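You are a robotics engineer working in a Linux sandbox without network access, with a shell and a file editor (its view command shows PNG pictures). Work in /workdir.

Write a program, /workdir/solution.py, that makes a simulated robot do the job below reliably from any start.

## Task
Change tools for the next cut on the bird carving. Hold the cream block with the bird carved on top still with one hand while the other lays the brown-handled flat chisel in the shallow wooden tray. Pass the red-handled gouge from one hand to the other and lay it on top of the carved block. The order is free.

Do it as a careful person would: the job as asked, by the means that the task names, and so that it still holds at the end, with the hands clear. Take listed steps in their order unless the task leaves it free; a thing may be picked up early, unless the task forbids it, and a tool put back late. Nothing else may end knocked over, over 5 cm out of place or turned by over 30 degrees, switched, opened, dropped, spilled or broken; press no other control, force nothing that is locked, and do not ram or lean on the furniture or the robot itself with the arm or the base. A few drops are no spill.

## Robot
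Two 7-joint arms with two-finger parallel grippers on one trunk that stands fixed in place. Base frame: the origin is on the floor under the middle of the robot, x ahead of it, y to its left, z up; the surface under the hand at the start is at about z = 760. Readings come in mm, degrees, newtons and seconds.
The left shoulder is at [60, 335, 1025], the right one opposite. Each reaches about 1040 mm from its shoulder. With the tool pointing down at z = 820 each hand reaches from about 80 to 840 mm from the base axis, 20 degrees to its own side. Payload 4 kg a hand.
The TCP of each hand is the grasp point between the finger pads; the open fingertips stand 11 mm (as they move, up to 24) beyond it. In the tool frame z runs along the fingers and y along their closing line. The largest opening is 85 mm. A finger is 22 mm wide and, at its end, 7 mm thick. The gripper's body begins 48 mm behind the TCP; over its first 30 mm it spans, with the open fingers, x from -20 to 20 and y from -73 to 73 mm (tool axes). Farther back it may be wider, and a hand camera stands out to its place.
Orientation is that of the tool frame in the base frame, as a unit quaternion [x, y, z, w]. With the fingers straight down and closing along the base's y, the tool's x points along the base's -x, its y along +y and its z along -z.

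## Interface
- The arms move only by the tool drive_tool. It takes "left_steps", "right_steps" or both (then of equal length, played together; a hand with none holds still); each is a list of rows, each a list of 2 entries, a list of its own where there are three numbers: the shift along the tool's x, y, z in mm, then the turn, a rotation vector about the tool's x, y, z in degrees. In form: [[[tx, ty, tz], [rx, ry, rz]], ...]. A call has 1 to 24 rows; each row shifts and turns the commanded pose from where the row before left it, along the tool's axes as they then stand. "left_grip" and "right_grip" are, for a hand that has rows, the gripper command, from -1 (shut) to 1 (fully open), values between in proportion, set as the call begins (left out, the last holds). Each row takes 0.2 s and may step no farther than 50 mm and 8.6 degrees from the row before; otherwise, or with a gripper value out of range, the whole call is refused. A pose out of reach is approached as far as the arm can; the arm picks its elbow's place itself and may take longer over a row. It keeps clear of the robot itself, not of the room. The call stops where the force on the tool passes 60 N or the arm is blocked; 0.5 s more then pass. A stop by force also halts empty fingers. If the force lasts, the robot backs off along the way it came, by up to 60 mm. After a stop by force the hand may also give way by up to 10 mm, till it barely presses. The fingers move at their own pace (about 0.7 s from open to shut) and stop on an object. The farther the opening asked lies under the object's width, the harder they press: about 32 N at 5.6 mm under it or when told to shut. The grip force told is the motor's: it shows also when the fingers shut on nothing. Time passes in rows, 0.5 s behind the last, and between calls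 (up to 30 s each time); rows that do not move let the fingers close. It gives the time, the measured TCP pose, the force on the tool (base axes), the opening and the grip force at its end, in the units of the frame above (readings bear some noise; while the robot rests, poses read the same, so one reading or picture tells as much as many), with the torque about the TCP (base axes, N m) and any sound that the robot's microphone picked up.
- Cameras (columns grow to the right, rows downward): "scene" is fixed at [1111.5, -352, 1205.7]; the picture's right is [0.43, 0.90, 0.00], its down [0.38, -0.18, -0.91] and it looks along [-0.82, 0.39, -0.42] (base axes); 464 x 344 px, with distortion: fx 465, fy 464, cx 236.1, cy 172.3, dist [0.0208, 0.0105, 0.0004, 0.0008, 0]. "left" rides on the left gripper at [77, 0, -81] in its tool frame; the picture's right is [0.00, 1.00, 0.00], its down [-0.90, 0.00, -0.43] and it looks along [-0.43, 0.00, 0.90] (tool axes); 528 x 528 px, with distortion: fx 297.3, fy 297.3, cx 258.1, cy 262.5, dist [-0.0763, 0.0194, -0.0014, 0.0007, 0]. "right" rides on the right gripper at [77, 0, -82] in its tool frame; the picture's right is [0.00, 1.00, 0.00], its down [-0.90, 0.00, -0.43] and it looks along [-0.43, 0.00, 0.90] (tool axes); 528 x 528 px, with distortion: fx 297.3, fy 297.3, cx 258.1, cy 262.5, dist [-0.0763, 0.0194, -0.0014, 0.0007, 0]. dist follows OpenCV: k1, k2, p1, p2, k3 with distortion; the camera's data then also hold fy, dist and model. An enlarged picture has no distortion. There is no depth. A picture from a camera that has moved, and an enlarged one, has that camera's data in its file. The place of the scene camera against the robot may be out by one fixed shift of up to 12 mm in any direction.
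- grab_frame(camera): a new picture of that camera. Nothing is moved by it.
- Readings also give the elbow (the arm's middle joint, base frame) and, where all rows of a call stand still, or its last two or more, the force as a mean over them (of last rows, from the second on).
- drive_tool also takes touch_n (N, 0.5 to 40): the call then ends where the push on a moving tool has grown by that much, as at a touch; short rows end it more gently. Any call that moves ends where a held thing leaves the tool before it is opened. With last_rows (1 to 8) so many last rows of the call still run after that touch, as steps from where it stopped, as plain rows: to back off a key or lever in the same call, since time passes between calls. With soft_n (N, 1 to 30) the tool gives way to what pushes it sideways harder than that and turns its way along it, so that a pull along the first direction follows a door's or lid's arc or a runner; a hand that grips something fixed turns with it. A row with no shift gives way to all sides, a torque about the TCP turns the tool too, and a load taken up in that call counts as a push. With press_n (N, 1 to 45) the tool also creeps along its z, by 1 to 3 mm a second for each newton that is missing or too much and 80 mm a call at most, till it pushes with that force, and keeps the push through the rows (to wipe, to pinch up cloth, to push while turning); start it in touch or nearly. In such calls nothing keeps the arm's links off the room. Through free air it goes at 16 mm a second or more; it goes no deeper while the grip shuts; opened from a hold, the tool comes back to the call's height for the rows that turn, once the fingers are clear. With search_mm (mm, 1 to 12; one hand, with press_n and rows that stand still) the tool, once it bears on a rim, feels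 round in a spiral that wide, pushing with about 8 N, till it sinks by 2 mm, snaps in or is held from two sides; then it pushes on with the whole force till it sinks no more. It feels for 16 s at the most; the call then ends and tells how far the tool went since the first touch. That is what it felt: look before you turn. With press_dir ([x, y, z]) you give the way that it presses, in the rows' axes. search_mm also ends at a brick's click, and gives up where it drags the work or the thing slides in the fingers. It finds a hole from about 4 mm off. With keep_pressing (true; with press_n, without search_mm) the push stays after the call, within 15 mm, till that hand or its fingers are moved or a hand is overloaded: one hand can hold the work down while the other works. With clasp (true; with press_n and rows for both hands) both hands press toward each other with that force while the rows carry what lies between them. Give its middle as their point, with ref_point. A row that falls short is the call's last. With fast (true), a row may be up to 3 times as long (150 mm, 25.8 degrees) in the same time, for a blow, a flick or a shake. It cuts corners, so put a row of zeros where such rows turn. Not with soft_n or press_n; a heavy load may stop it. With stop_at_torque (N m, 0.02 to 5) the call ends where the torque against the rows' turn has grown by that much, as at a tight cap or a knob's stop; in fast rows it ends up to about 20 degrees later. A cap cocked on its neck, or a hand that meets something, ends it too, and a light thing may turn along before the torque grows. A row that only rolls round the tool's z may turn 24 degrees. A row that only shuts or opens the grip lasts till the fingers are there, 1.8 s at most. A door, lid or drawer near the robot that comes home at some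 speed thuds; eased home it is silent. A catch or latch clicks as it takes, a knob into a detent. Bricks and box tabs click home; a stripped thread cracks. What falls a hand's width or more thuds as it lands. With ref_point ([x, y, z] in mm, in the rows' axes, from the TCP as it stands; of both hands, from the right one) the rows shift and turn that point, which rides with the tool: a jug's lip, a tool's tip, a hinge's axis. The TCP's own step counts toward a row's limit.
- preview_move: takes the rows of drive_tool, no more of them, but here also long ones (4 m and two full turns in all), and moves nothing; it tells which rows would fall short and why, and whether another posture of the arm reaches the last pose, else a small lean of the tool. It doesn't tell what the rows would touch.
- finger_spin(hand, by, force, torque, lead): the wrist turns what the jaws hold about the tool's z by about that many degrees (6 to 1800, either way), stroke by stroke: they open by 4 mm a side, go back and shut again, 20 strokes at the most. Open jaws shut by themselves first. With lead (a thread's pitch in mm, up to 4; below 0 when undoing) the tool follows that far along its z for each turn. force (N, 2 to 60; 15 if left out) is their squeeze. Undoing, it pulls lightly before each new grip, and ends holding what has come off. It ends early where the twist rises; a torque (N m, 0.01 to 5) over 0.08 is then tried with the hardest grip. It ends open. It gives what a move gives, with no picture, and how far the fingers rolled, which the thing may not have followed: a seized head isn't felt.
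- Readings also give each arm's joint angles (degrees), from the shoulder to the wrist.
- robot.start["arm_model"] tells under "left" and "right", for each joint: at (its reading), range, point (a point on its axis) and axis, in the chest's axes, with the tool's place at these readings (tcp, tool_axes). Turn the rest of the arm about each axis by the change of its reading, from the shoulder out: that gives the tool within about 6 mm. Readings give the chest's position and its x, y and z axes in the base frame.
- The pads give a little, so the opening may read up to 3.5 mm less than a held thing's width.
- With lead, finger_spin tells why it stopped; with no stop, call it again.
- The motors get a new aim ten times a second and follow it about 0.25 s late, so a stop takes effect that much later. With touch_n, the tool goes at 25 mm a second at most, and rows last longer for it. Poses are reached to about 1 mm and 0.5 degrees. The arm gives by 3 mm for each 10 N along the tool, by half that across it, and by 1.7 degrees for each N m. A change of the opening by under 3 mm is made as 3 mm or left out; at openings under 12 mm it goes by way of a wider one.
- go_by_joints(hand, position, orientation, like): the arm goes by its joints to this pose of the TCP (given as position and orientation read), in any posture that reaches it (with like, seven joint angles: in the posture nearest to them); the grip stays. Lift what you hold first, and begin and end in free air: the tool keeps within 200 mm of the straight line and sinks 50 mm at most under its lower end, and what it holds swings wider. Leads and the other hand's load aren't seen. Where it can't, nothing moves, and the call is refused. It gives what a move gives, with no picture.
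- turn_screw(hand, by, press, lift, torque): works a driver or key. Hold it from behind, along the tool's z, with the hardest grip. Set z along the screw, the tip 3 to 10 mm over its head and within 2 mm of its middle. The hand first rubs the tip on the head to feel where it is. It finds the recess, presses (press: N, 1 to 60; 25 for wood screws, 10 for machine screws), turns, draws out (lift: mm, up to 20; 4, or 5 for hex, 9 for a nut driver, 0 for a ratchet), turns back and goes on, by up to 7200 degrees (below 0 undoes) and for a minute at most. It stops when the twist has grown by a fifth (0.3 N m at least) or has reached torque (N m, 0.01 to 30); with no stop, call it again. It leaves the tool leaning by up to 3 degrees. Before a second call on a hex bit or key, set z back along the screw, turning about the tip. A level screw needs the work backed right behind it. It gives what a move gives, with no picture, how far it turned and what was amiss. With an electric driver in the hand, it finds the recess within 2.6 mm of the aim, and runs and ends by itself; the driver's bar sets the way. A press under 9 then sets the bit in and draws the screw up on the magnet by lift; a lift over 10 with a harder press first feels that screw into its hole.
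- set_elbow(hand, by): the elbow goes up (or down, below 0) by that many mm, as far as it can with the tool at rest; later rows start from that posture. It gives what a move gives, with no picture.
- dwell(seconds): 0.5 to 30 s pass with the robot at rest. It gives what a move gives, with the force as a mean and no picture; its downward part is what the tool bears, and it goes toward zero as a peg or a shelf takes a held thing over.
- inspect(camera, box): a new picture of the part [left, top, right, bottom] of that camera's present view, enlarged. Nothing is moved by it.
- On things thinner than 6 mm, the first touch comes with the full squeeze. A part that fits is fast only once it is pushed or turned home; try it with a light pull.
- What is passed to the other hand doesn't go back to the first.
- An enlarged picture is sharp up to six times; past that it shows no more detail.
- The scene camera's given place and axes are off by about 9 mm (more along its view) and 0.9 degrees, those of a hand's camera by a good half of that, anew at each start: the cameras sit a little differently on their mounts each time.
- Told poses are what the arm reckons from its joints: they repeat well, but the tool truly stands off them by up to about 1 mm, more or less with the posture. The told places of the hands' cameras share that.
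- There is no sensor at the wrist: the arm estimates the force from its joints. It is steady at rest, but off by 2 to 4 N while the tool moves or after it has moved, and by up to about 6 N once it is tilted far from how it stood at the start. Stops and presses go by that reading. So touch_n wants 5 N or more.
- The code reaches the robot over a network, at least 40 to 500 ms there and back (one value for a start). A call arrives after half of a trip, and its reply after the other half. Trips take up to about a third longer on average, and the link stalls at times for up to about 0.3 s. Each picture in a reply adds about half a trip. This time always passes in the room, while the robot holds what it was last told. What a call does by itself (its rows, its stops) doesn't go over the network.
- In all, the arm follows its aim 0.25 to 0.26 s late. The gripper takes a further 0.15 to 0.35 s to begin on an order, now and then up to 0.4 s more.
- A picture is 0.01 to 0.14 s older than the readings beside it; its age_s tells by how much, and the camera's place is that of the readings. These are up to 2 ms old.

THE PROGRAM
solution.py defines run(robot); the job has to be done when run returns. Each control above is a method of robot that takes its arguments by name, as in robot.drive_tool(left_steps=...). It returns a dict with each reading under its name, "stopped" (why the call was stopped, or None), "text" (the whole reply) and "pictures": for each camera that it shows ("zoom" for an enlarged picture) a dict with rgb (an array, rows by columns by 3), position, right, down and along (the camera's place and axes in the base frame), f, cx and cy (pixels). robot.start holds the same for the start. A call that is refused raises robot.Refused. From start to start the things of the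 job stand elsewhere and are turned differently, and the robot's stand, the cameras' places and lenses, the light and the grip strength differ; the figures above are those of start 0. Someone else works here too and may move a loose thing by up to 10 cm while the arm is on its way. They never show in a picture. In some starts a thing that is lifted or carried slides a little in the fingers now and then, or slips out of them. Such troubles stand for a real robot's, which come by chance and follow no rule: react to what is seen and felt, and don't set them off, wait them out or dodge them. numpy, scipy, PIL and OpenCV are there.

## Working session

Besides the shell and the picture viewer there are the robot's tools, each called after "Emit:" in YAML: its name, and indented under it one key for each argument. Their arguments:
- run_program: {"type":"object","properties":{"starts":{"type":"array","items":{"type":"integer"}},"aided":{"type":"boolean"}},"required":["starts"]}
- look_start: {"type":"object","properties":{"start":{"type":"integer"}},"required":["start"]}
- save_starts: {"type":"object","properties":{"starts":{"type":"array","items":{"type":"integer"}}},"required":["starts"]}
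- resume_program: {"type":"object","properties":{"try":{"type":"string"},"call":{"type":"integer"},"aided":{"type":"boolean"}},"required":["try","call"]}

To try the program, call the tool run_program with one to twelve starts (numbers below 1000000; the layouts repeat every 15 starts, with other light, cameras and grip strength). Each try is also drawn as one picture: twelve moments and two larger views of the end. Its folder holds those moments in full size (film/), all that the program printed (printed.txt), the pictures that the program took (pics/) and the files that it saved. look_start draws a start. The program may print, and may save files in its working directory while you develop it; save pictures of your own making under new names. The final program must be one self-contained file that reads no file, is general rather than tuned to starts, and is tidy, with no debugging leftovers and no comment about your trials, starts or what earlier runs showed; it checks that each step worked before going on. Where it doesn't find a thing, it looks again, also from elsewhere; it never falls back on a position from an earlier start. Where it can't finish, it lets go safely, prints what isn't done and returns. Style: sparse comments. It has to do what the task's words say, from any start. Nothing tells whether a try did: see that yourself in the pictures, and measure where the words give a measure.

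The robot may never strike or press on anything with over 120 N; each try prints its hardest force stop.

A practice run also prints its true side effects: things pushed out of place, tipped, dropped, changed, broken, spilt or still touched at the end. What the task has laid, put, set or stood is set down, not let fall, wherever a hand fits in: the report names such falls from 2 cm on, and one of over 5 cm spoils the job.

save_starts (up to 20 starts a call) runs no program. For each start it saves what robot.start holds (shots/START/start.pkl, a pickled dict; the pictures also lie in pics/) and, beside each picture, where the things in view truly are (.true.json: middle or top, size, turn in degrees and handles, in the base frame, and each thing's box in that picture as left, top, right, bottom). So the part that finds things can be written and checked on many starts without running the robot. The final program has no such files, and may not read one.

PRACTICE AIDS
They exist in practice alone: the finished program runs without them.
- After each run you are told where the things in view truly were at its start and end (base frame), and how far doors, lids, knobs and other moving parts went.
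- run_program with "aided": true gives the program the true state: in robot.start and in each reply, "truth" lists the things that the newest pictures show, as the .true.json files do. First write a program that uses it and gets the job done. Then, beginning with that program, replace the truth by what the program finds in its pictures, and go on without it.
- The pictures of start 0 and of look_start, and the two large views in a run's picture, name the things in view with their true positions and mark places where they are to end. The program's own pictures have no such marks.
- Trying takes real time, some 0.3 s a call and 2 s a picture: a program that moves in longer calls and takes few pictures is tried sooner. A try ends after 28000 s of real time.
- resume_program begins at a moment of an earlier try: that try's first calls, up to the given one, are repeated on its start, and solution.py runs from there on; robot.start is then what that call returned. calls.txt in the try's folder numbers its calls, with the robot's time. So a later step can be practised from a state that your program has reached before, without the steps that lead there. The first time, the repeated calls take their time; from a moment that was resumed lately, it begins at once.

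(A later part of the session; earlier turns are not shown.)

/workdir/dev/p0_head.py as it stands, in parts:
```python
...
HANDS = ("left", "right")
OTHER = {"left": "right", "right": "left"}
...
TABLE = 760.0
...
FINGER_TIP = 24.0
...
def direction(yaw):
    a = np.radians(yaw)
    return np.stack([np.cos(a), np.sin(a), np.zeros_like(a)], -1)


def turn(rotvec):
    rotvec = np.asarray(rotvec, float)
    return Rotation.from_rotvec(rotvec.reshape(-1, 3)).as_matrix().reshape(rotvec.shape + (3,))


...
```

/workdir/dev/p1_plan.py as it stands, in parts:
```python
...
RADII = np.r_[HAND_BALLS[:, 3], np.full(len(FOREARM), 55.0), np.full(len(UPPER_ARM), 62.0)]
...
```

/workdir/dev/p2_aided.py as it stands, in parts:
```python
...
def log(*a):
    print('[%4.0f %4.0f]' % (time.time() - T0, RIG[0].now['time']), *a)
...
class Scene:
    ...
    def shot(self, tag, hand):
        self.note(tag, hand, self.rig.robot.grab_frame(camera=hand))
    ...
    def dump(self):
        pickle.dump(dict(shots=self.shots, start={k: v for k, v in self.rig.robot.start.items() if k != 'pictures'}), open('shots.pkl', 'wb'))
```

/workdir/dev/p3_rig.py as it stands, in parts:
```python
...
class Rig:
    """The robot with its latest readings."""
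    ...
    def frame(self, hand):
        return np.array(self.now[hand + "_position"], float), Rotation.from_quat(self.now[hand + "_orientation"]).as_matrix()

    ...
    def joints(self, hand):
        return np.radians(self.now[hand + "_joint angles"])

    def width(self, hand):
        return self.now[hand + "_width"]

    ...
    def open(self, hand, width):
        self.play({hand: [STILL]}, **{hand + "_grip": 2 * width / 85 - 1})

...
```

View /workdir/my/a.png

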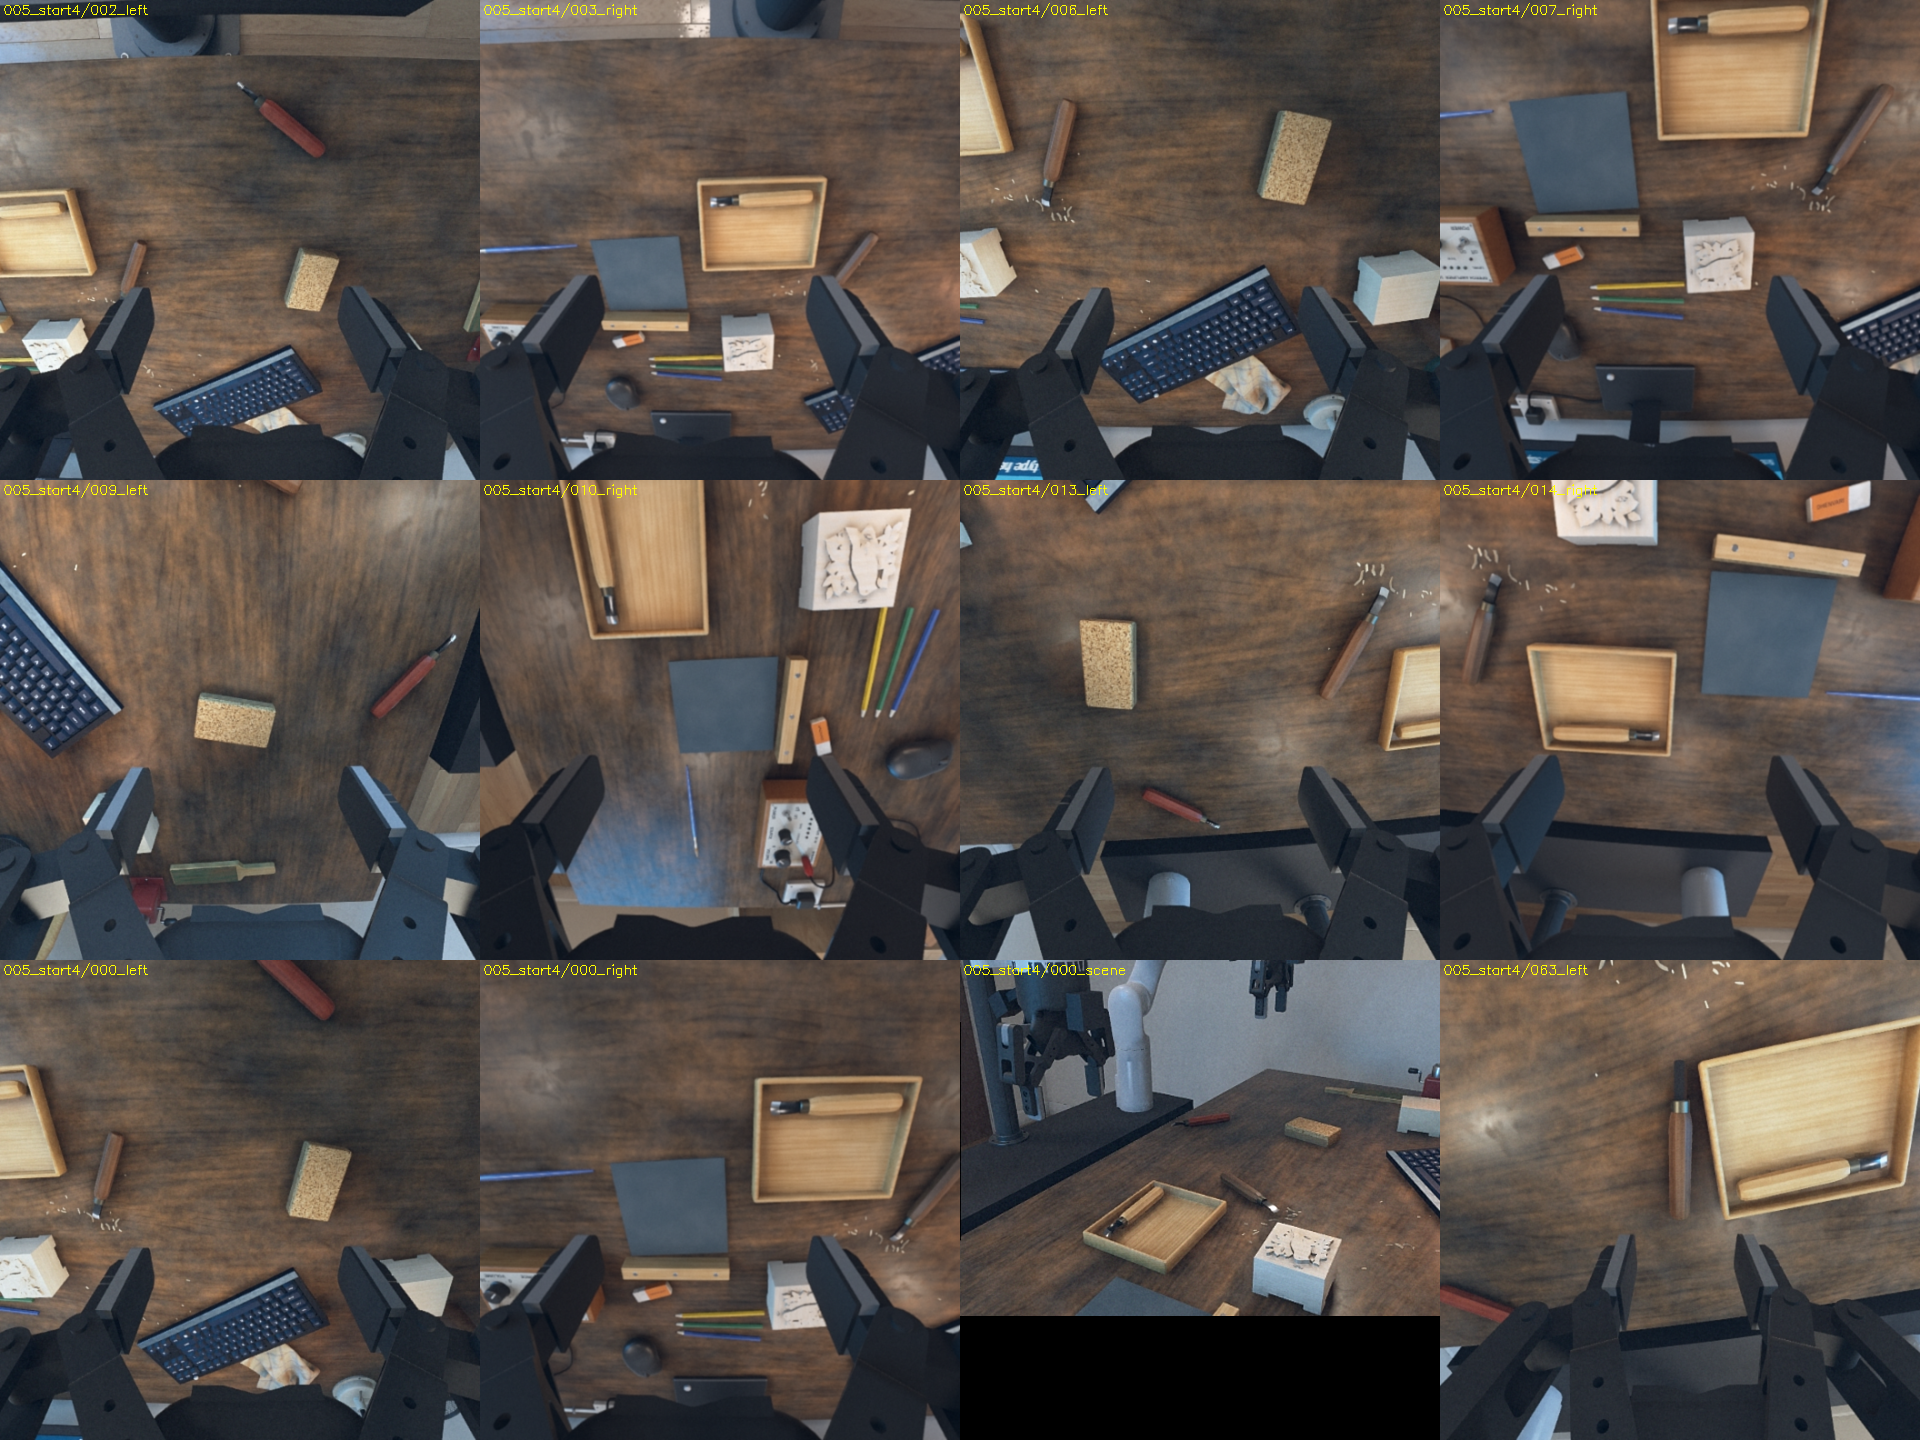

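```bash
cd /workdir; cat > dev/v1_view.py <<'E'


# ---------------------------------------------------------------- pictures

class View:
    """A picture from a hand's camera, with the robot's own parts masked out."""

    def __init__(self, rig, hand, picture):
        self.hand, self.picture = hand, picture
        self.colours = np.log(picture["rgb"].astype(np.float32) + 8)
        self.mount(rig.mounts[hand])
        position, rot = rig.frame(hand)
        half = rig.width(hand) / 2
        self.clear = np.ones(self.colours.shape[:2], np.uint8)
        tip = FINGER_TIP + 3 - 13 * (half / 42.5) ** 2.5
        parts = [box((-22, 22), (-75, 75), (-70, -42))]
        for side in (-1, 1):
            parts.append(np.r_[box((-14, 14), (side * (half - 3), side * (half + 11)), (-25, tip)),
                               box((-20, 20), (side * (half - 8), side * (half + 38)), (-48, -22))])
        for corners in parts:
            hull = cv2.convexHull(self.pixels(position + corners @ rot.T).astype(np.int32))
            cv2.fillConvexPoly(self.clear, hull, 0)
        balls = rig.arms[OTHER[hand]].balls(rig.joints(OTHER[hand]))
        for pixel, depth, radius in zip(self.pixels(balls), (balls - self.eye) @ self.axes[:, 2], RADII):
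            if depth > radius and pixel[0] > -1000:
                cv2.circle(self.clear, tuple(map(int, pixel)), int(picture["f"] * radius / depth), 0, -1)

    def placed(self, error):
        """Place and axes of the camera, given the shift and the turn (in milliradians) of its mount."""
        told = np.array([self.picture[key] for key in ("right", "down", "along")], float).T
        return self.picture["position"] + told @ error[:3], told @ turn(error[3:] / 1000)

    def mount(self, error):
        self.eye, self.axes = self.placed(error)

    def pixels(self, points):
        lens = self.picture
        k1, k2, p1, p2 = np.float32(lens.get("dist", np.zeros(4))[:4])
        local = (np.float32(points) - np.float32(self.eye)) @ np.float32(self.axes)
        depth = np.maximum(local[..., 2], 1)
        x, y = local[..., 0] / depth, local[..., 1] / depth
        r2 = x * x + y * y
        radial = 1 + k1 * r2 + k2 * r2 * r2
        u = lens["cx"] + lens["f"] * (x * radial + 2 * p1 * x * y + p2 * (r2 + 2 * x * x))
        v = lens["cy"] + lens.get("fy", lens["f"]) * (y * radial + p1 * (r2 + 2 * y * y) + 2 * p2 * x * y)
        return np.where((r2 < 9)[..., None], np.stack([u, v], -1), -9999).astype(np.float32)

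    def sample(self, points, blur=0.0):
        """Log colours at a grid of points, and whether each is in sight."""
        pixels = self.pixels(points).reshape(-1, points.shape[-2], 2)
        colours = cv2.GaussianBlur(self.colours, (0, 0), blur) if blur else self.colours
        values = cv2.remap(colours, pixels, None, cv2.INTER_LINEAR, borderMode=cv2.BORDER_REPLICATE)
        seen = cv2.remap(self.clear, pixels, None, cv2.INTER_NEAREST)
        return values.reshape(points.shape), seen.reshape(points.shape[:-1]) > 0


def box(xs, ys, zs):
    return np.array(list(itertools.product(xs, ys, zs)), float)


def plane(xs, ys, z):
    return np.stack(np.broadcast_arrays(xs[:, None], ys[None, :], z), -1)
E
cat > dev/data.py <<'E'
import pickle, sys, time, glob, os
os.chdir('/workdir')
src = ''.join(open('dev/' + f).read() for f in os.environ.get('PARTS', 'p0_head.py p1_plan.py v1_view.py v2_find.py p3_rig.py').split() if os.path.exists('dev/' + f))
exec(compile(src, 'parts', 'exec'))
np.set_printoptions(precision=1, suppress=True, linewidth=200)
NAMES = {'block': 'carved bird block', 'tray': 'tool tray', 'chisel': 'flat chisel', 'gouge': 'narrow gouge', 'wide gouge': 'wide gouge'}
class Fake:
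    def __init__(s, start): s.start = start
def truth_of(shot):
    T = {t['name']: t for t in shot['truth'] if 'centre' in t and 'yaw' in t}
    return {k: np.array(T[n]['centre'] + [T[n]['yaw']], float) for k, n in NAMES.items() if n in T}
def load(folder):
    D = pickle.load(open(folder + '/shots.pkl', 'rb'))
    rig = Rig(Fake(D['start'])); rig.mounts = {h: np.zeros(6) for h in HANDS}
    for x in D['shots']:
        x['pic']['rgb'] = cv2.imdecode(x['pic']['rgb'], 1)
    return rig, D['shots']
def view_of(rig, x):
    rig.now = x['now']
    return View(rig, x['hand'], x['pic'])
RUNS = ['runs/004_start0'] + ['runs/005_start%d' % s for s in (1,2,3,4,5,6,7,8,9,10,12,13)]
def show(name, ims, cols):
    h = max(i.shape[0] for i in ims); w = max(i.shape[1] for i in ims); out = []
    for i in ims:
        o = np.zeros((h, w, 3), np.uint8); o[:i.shape[0], :i.shape[1]] = i if i.ndim == 3 else i[..., None]; out.append(o)
    while len(out) % cols: out.append(out[0] * 0)
    cv2.imwrite('my/' + name, np.vstack([np.hstack(out[i:i + cols]) for i in range(0, len(out), cols)])[..., ::-1])
E
cat > dev/t1.py <<'E'
exec(open('/workdir/dev/data.py').read())
rig, shots = load('runs/005_start1'); ims = []
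for x in [shots[4]] + shots[10:17] + shots[18:]:
    v = view_of(rig, x); im = x['pic']['rgb'].copy()
    cv2.drawContours(im, cv2.findContours(v.clear, cv2.RETR_LIST, 1)[0], -1, (0, 255, 0), 1)
    im = cv2.resize(im, (300, 300), interpolation=cv2.INTER_AREA); cv2.putText(im, x['tag'], (3, 14), 0, .45, (255, 255, 0)); ims.append(im)
show('b.png', ims, 6)
E
python3 dev/t1.py
```

```text
(no output)
```

View /workdir/my/b.png

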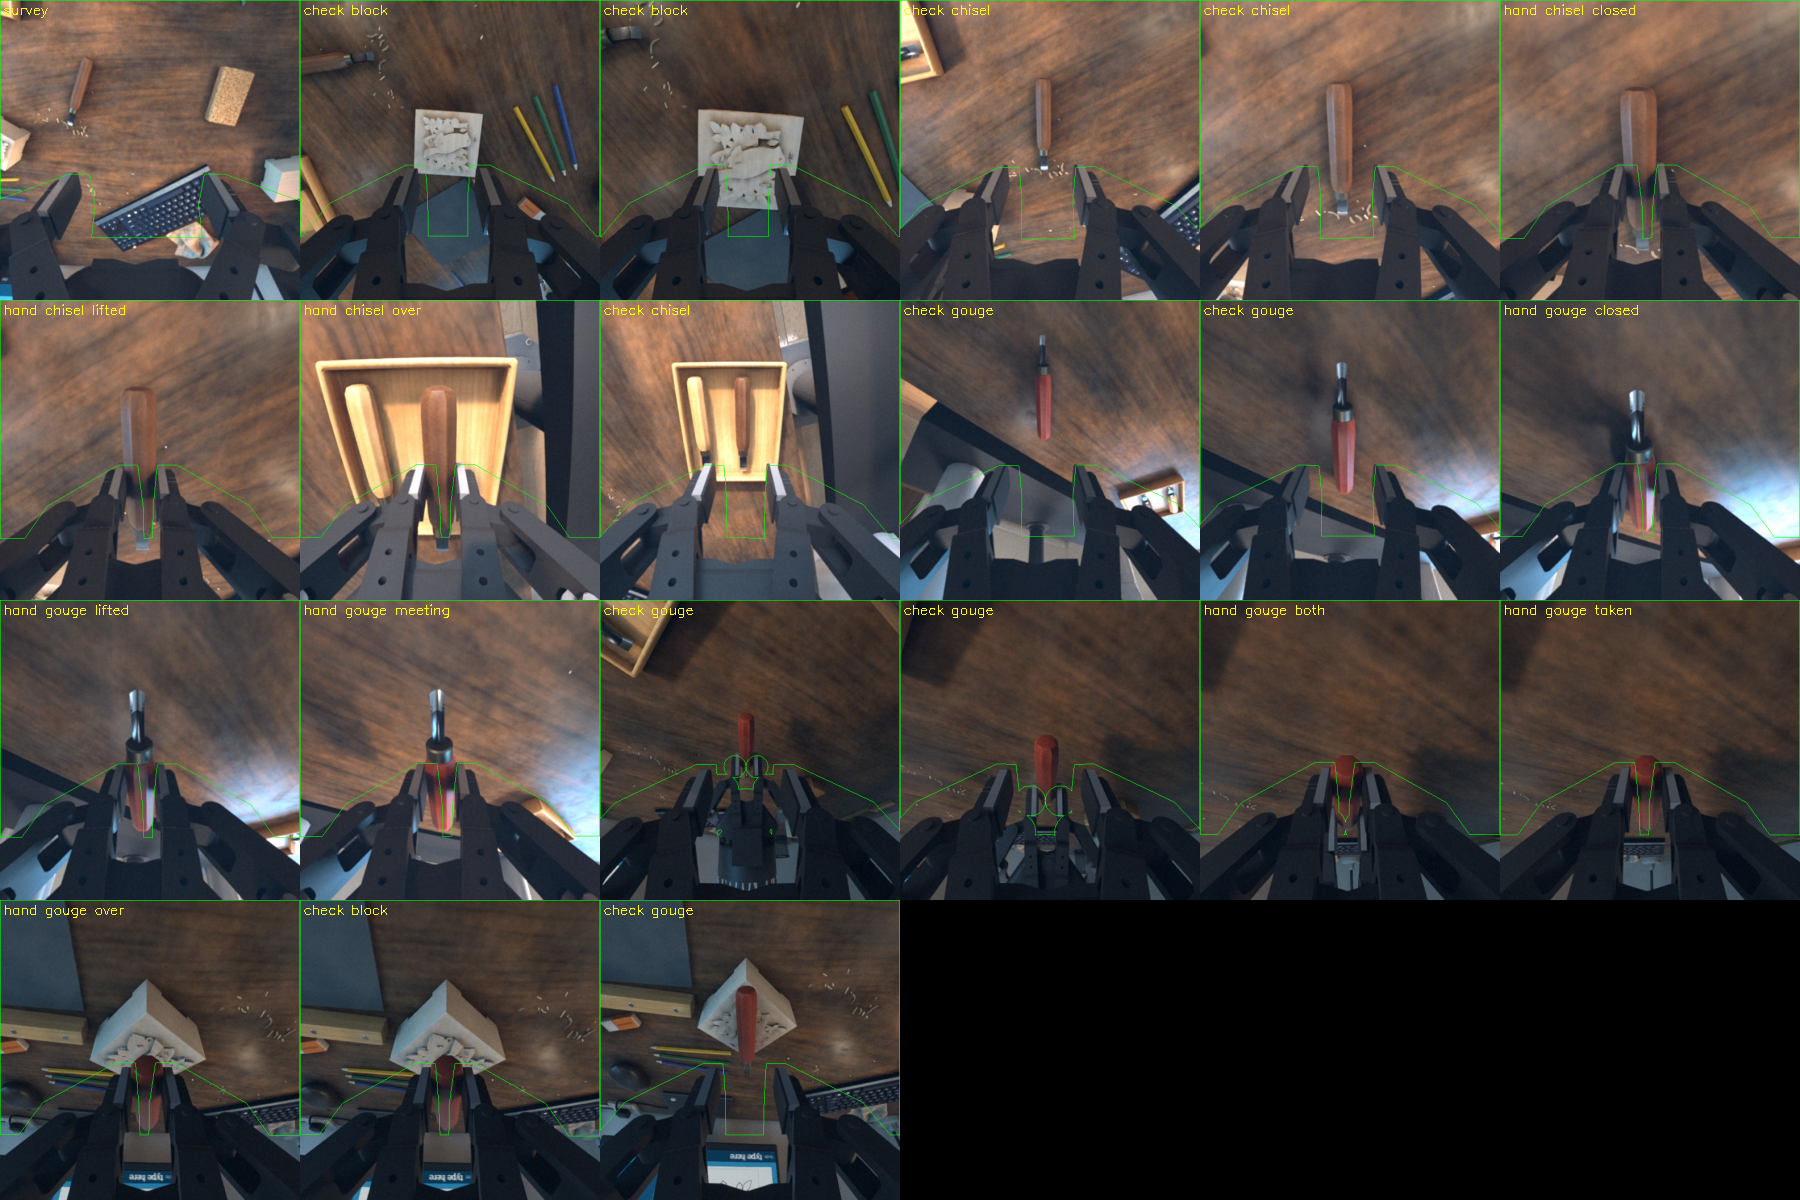

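```bash
cd /workdir; cat > dev/v2_find.py <<'E'


def grain_matches(views):
    """Patches of the bench's grain seen in two views, as (view, view, ray, ray, weights)."""
    pitch, size, reach = 1.5, 20, 13
    grid = plane(np.arange(240, 860, pitch), np.arange(-600, 600, pitch), TABLE)
    maps = []
    for view in views:
        values, seen = view.sample(grid, 0.7)
        grey = values.mean(-1)
        seen &= np.linalg.norm(grid[..., :2] - view.eye[:2], axis=-1) < 1.2 * (view.eye[2] - TABLE)
        plain = seen & (np.abs(grey - np.median(grey[seen])) < 0.55) if seen.any() else seen
        whole = cv2.erode(plain.astype(np.uint8), np.ones((2 * size + 5, 2 * size + 5), np.uint8))
        maps.append((np.clip(grey - cv2.GaussianBlur(grey, (0, 0), 4), -0.1, 0.1), whole))
    margin, matches = size + reach, []
    for a, b in itertools.combinations(range(len(views)), 2):
        common = (maps[a][1] & maps[b][1])[margin:-margin:24, margin:-margin:24]
        for i, j in np.argwhere(common) * 24 + margin:
            fit = cv2.matchTemplate(maps[b][0][i - margin:i + margin + 1, j - margin:j + margin + 1],
                                    maps[a][0][i - size:i + size + 1, j - size:j + size + 1], cv2.TM_CCOEFF_NORMED)
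            m, n = np.unravel_index(np.argmax(fit), fit.shape)
            if fit[m, n] < 0.55 or min(m, n) == 0 or max(m, n) == 2 * reach:
                continue
            p = fit[m - 1:m + 2, n - 1:n + 2]
            mixed = (p[0, 2] + p[2, 0] - p[0, 0] - p[2, 2]) / 4
            bend = np.array([[2 * p[1, 1] - p[0, 1] - p[2, 1], mixed], [mixed, 2 * p[1, 1] - p[1, 0] - p[1, 2]]])
            if np.linalg.eigvalsh(bend)[0] < 0.005:
                continue
            peak = np.array([m, n]) - reach + np.linalg.solve(bend, [p[2, 1] - p[0, 1], p[1, 2] - p[1, 0]]) / 2
            rays = [(point - view.eye) @ view.axes
                    for point, view in ((grid[i, j], views[a]), (grid[i, j] + np.r_[peak * pitch, 0], views[b]))]
            matches.append((a, b, *rays, np.linalg.cholesky(bend / np.trace(bend)).T))
    return matches


def calibrate(views):
    """The errors of the two camera mounts that make all views of the bench agree."""
    matches = grain_matches(views)
    if len(matches) < 30:
        return {hand: np.zeros(6) for hand in HANDS}
    first, second, first_rays, second_rays, weights = (np.array(column) for column in zip(*matches))

    def misfit(errors):
        eyes, axes = map(np.array, zip(*(view.placed(errors.reshape(2, 6)[HANDS.index(view.hand)]) for view in views)))
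        spots = []
        for index, rays in ((first, first_rays), (second, second_rays)):
            way = (axes[index] @ rays[..., None])[..., 0]
            spots.append(eyes[index, :2] + way[:, :2] * (TABLE - eyes[index, 2:]) / way[:, 2:])
        return np.r_[(weights @ (spots[0] - spots[1])[..., None]).ravel(), errors / np.tile([4, 4, 4, 6, 6, 6], 2)]

    errors = np.zeros(12)
    for scale in (4.0, 1.0):
        errors = least_squares(misfit, errors, loss="cauchy", f_scale=scale).x
    global DEBUG; DEBUG = (len(matches), np.percentile(np.abs(misfit(errors * 0)), [50, 90]), np.percentile(np.abs(misfit(errors)), [50, 90]))
    return dict(zip(HANDS, errors.reshape(2, 6)))
E
cat > dev/t2.py <<'E'
exec(open('/workdir/dev/data.py').read())
M = {}
for r in RUNS:
    rig, shots = load(r); t = time.time()
    views = [view_of(rig, x) for x in shots[:10]]
    m = calibrate(views); M[r] = m
    print(r, m['left'], m['right'], DEBUG, '%.1fs' % (time.time() - t))
pickle.dump(M, open('my/mounts.pkl', 'wb'))
E
python3 dev/t2.py
```

```text
runs/004_start0 [ 4.   1.   3.4 -7.8 -2.  -8. ] [ 4.1  4.2  2.7  7.4 -4.3  9. ] (1429, array([1.8, 6.8]), array([0.1, 0.3])) 1.1s
runs/005_start1 [ 4.3  7.5 -0.8  1.8  4.4 -0.9] [ 0.4  3.6  7.7 -1.1 -1.5  1.1] (1567, array([ 2.7, 11.7]), array([0.1, 0.3])) 1.0s
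runs/005_start2 [ 1.2 -0.8 -3.1  2.8  5.3  3.7] [ 0.8 -0.7 -8.7  2.1 -3.9 -5.4] (1404, array([1.9, 4.4]), array([0.2, 0.5])) 0.9s
runs/005_start3 [ 0.5 -1.5 -2.3 -5.   0.1  4.9] [ 2.8 -4.6  0.8 -1.4 -1.6 -4.7] (1386, array([1.2, 5.4]), array([0.2, 0.8])) 0.9s
runs/005_start4 [-4.5  2.7 -4.3 10.1 -2.3  6. ] [ 4.4  7.7  6.6 -8.7 -1.8  1.8] (1009, array([3.4, 8.2]), array([0.1, 0.4])) 0.8s
runs/005_start5 [-3.6 -3.5  2.8 -6.3 -3.2 -7.7] [ 3.2  0.7  7.3  2.   1.  -7.4] (1428, array([2.1, 5.1]), array([0.1, 0.4])) 1.0s
runs/005_start6 [-3.3 -0.4  5.8 -2.7 -5.   3.4] [ 3.1  3.   6.4  0.8 -3.1  7.6] (1382, array([1.3, 3.6]), array([0.1, 0.3])) 0.9s
runs/005_start7 [-0.9 -0.5  3.5  2.6 -1.  -9.1] [-2.3  4.   2.6  9.   2.4 -6.6] (1662, array([1.3, 3.4]), array([0.2, 0.5])) 1.1s
runs/005_start8 [ 2.3 -0.  -2.4 -3.8  1.9 -9.3] [ 0.7  5.8 -6.2  3.3  2.9 -6.5] (1721, array([0.9, 2.6]), array([0.1, 0.3])) 1.1s
runs/005_start9 [-6.5  3.8 -7.6 -4.  -3.9 -3.7] [-0.6  1.1  3.4  1.8 -4.8  5.1] (1812, array([2.5, 7.3]), array([0.2, 0.4])) 1.1s
runs/005_start10 [ 5.  -4.9 -8.4 -9.3 11.   7.1] [-0.2 -1.9  3.7 -0.3 -0.1  1.7] (1572, array([2. , 7.3]), array([0.1, 0.5])) 1.1s
runs/005_start12 [-1.1  1.5  8.1  5.5  0.2 -3.9] [ 1.1  4.4 -4.2 -3.1 -3.8 11.3] (1483, array([1.8, 5.6]), array([0.1, 0.5])) 1.0s
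runs/005_start13 [-9.6  2.6  0.2  0.6 -0.  13.1] [0.1 3.8 2.2 0.4 4.6 3.3] (1949, array([1.5, 5. ]), array([0.2, 0.6])) 1.2s
```

```bash
cd /workdir; cat > dev/t3.py <<'E'
exec(open('/workdir/dev/data.py').read())
M = pickle.load(open('my/mounts.pkl', 'rb')); ims = []
for r in RUNS[:12]:
    rig, shots = load(r); rig.mounts = M[r]
    views = [view_of(rig, x) for x in shots[:10]]
    g = plane(np.arange(220, 900, 2.), np.arange(-520, 520, 2.), TABLE + 11)
    S = 0; W = 1e-9; meds = []
    for v in views:
        c, s = v.sample(g)
        d = g - v.eye; dist = np.linalg.norm(d, axis=-1); cos = -d[..., 2] / dist
        med = np.median(c[s & (cos > .7)], 0); meds.append(med)
        w = s * cos ** 6 / dist ** 2 * 1e5
        S = S + (c - med) * w[..., None]; W = W + w
    F = S / W[..., None]
    print(r, np.exp(np.median(meds[::2], 0)) - 8, np.exp(np.median(meds[1::2], 0)) - 8)
    ims.append(np.clip(np.exp(F) * [100, 78, 62], 0, 255).astype(np.uint8)[::-1, ::-1])
show('b.png', ims, 3)
E
python3 dev/t3.py
```

```text
runs/004_start0 [93.3 82.6 70.7] [79.  83.5 79.1]
runs/005_start1 [124.5  97.5  82.4] [74.7 58.9 48.8]
runs/005_start2 [99.8 87.2 75.7] [105.2  95.7  86. ]
runs/005_start3 [74.1 62.3 56.1] [83.  72.5 64.2]
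runs/005_start4 [95.3 82.  71.4] [nan nan nan]
runs/005_start5 [92.  76.2 65.3] [82.9 71.5 62.6]
runs/005_start6 [59.5 54.2 51.1] [87.9 69.4 58.5]
runs/005_start7 [91.4 78.8 67.2] [76.5 71.9 63.6]
runs/005_start8 [79.8 67.5 61.7] [83.3 75.2 65.6]
runs/005_start9 [127.9 114.6  97. ] [95.4 88.9 79.3]
runs/005_start10 [75.5 62.1 55.4] [80.4 66.2 54.5]
runs/005_start12 [61.3 55.3 54.1] [74.2 65.8 61. ]
numpy/_core/fromnumeric.py:3860: RuntimeWarning: Mean of empty slice.
  return _methods._mean(a, axis=axis, dtype=dtype,
numpy/_core/_methods.py:136: RuntimeWarning: invalid value encountered in divide
  ret = um.true_divide(
/workdir/dev/t3.py:16: RuntimeWarning: invalid value encountered in cast
  ims.append(np.clip(np.exp(F) * [100, 78, 62], 0, 255).astype(np.uint8)[::-1, ::-1])
```

View /workdir/my/b.png

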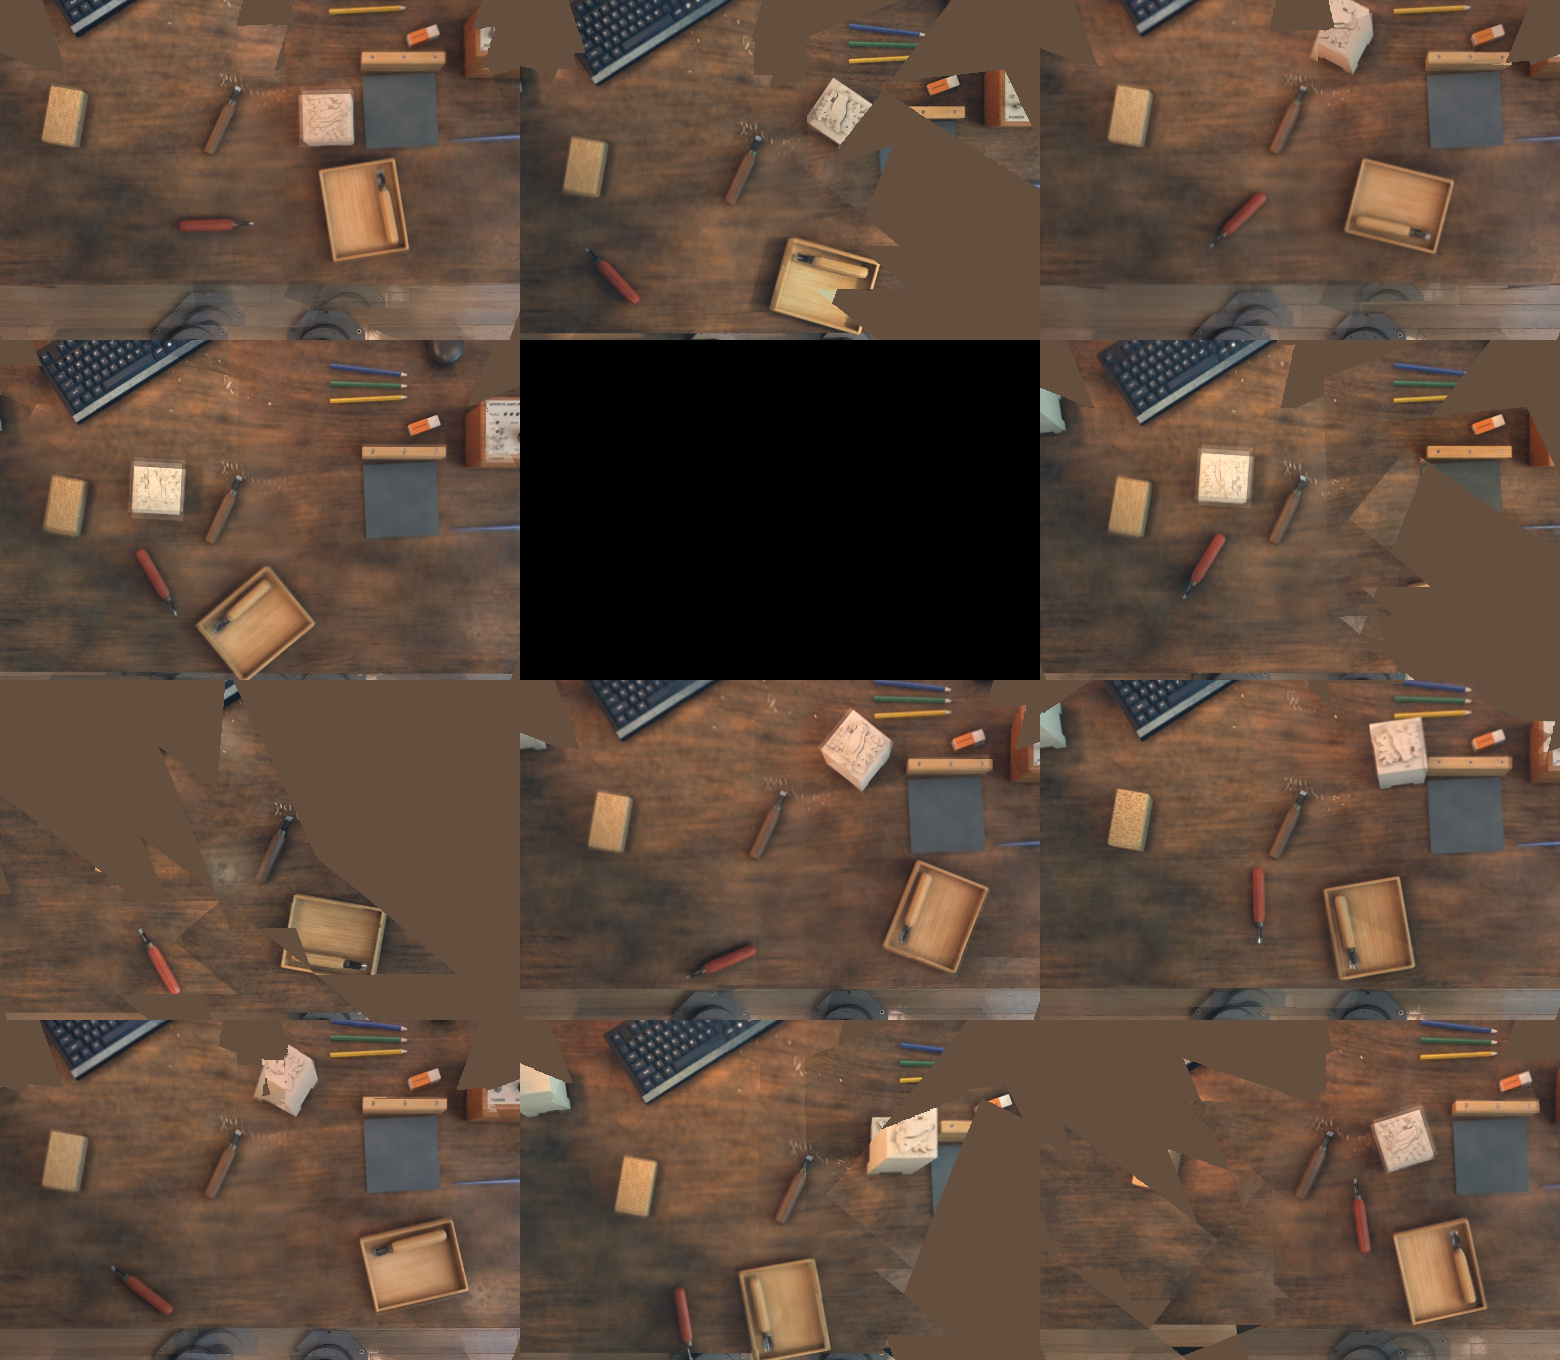

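```bash
cd /workdir; python3 - <<'E'
s=open('dev/v1_view.py').read()
s=s.replace("""        depth = np.maximum(local[..., 2], 1)
""","""        depth = np.maximum(local[..., 2], np.hypot(local[..., 0], local[..., 1]) / 3 + 1e-3)
""").replace("return np.where((r2 < 9)[..., None], np.stack([u, v], -1), -9999).astype(np.float32)","return np.stack([u, v], -1).astype(np.float32)").replace("if depth > radius and pixel[0] > -1000:","if depth > radius:")
s=s.replace("(side * (half - 3), side * (half + 11))","(side * (half - 1), side * (half + 11))").replace("(side * (half - 8), side * (half + 38))","(side * (half - 3), side * (half + 38))")
open('dev/v1_view.py','w').write(s)
s=open('dev/v2_find.py').read()
open('dev/v2_find.py','w').write(s)
E
cat > dev/t2.py <<'E'
exec(open('/workdir/dev/data.py').read())
M = {}
for r in RUNS:
    rig, shots = load(r); t = time.time()
    rig.mounts = calibrate([view_of(rig, x) for x in shots[:10]])
    m = calibrate([view_of(rig, x) for x in shots[:10]]); M[r] = m
    print(r, m['left'], m['right'], np.abs(m['left']-rig.mounts['left']).max().round(1), DEBUG, '%.1fs' % (time.time() - t))
pickle.dump(M, open('my/mounts.pkl', 'wb'))
E
python3 dev/t2.py
cat > dev/t4.py <<'E'
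exec(open('/workdir/dev/data.py').read())
M = pickle.load(open('my/mounts.pkl', 'rb')); ims = []
for r in RUNS[0:12:2]:
    rig, shots = load(r); rig.mounts = M[r]
    for name in ('chisel', 'gouge'):
        for k, x in enumerate([x for x in shots[:10] if name in truth_of(x)][-2:] + [x for x in shots if x['tag'] == 'check ' + name][:3]):
            T = truth_of(x)
            if name not in T: continue
            p = T[name]; v = view_of(rig, x)
            g = plane(np.arange(95, -95, -.6), np.arange(25, -25, -.6), 0.)
            g = p[:3] + g[..., :1] * direction(p[3]) + g[..., 1:2] * direction(p[3] + 90) - [0, 0, .5]
            c, s = v.sample(g); im = np.clip((np.exp(c) - 8) * 1.35, 0, 255).astype(np.uint8)
            for t in (-75, 36, 46, 75): im[int((95 - t) / .6), :8] = (0, 255, 0)
            im[:6, int(14.5 / .6)] = im[:6, int(35.5 / .6)] = (0, 255, 0)
            ims.append(im)
show('b.png', ims, 20)
E
python3 dev/t4.py
```

```text
runs/004_start0 [ 3.9  1.   3.5 -7.9 -1.9 -7.9] [ 4.1  4.2  2.7  7.2 -4.3  8.9] 0.2 (1444, array([1.8, 6.8]), array([0.1, 0.3])) 2.0s
runs/005_start1 [ 4.3  7.5 -0.8  1.7  4.5 -0.7] [ 0.4  3.5  7.7 -1.2 -1.6  0.9] 0.3 (1514, array([ 2.7, 11.8]), array([0.1, 0.3])) 1.9s
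runs/005_start2 [ 1.3 -0.7 -3.1  3.   5.1  3.5] [ 0.8 -0.8 -8.7  1.9 -3.9 -5.2] 0.2 (1500, array([2. , 4.5]), array([0.2, 0.5])) 1.9s
runs/005_start3 [ 0.6 -1.6 -2.2 -5.1 -0.1  4.8] [ 2.6 -4.6  0.8 -1.6 -1.3 -4.6] 0.1 (1462, array([1.2, 5.4]), array([0.2, 0.9])) 1.8s
runs/005_start4 [-4.5  2.7 -4.3 10.2 -2.4  6.2] [ 4.7  7.4  6.6 -9.6 -2.2  1.6] 0.3 (1131, array([ 3.8, 10.5]), array([0.1, 0.4])) 1.7s
runs/005_start5 [-3.6 -3.5  2.9 -6.3 -3.3 -7.7] [ 3.2  0.7  7.3  1.9  0.9 -7.4] 0.1 (1400, array([2.2, 5.2]), array([0.1, 0.4])) 1.9s
runs/005_start6 [-3.2 -0.4  5.8 -2.7 -5.1  3.3] [ 3.2  3.   6.4  0.8 -3.2  7.5] 0.1 (1306, array([1.3, 3.5]), array([0.1, 0.3])) 1.7s
runs/005_start7 [-0.9 -0.5  3.5  2.5 -0.9 -9.1] [-2.3  3.9  2.6  8.8  2.3 -6.6] 0.1 (1663, array([1.3, 3.4]), array([0.2, 0.5])) 2.0s
runs/005_start8 [ 2.3 -0.  -2.4 -3.9  1.9 -9.5] [ 0.7  5.8 -6.2  3.3  2.9 -6.4] 0.2 (1712, array([0.9, 2.6]), array([0.1, 0.3])) 2.0s
runs/005_start9 [-6.4  3.7 -7.6 -4.3 -4.  -3.8] [-0.6  1.2  3.4  1.8 -4.8  5.3] 0.2 (1887, array([2.6, 7.6]), array([0.1, 0.4])) 2.2s
runs/005_start10 [ 4.9 -4.9 -8.4 -9.5 11.4  7. ] [-0.1 -1.9  3.8 -0.4 -0.2  1.9] 0.4 (1898, array([2.4, 9.4]), array([0.2, 0.5])) 2.1s
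runs/005_start12 [-0.9  1.5  8.1  5.5 -0.1 -4.1] [ 1.2  4.  -4.3 -4.  -3.8 11.3] 0.3 (1443, array([1.8, 5.4]), array([0.1, 0.4])) 1.9s
runs/005_start13 [-9.7  2.6  0.2  0.6  0.2 13.2] [0.3 3.8 2.1 0.5 4.2 3.2] 0.2 (1906, array([1.5, 5. ]), array([0.2, 0.6])) 2.2s
```

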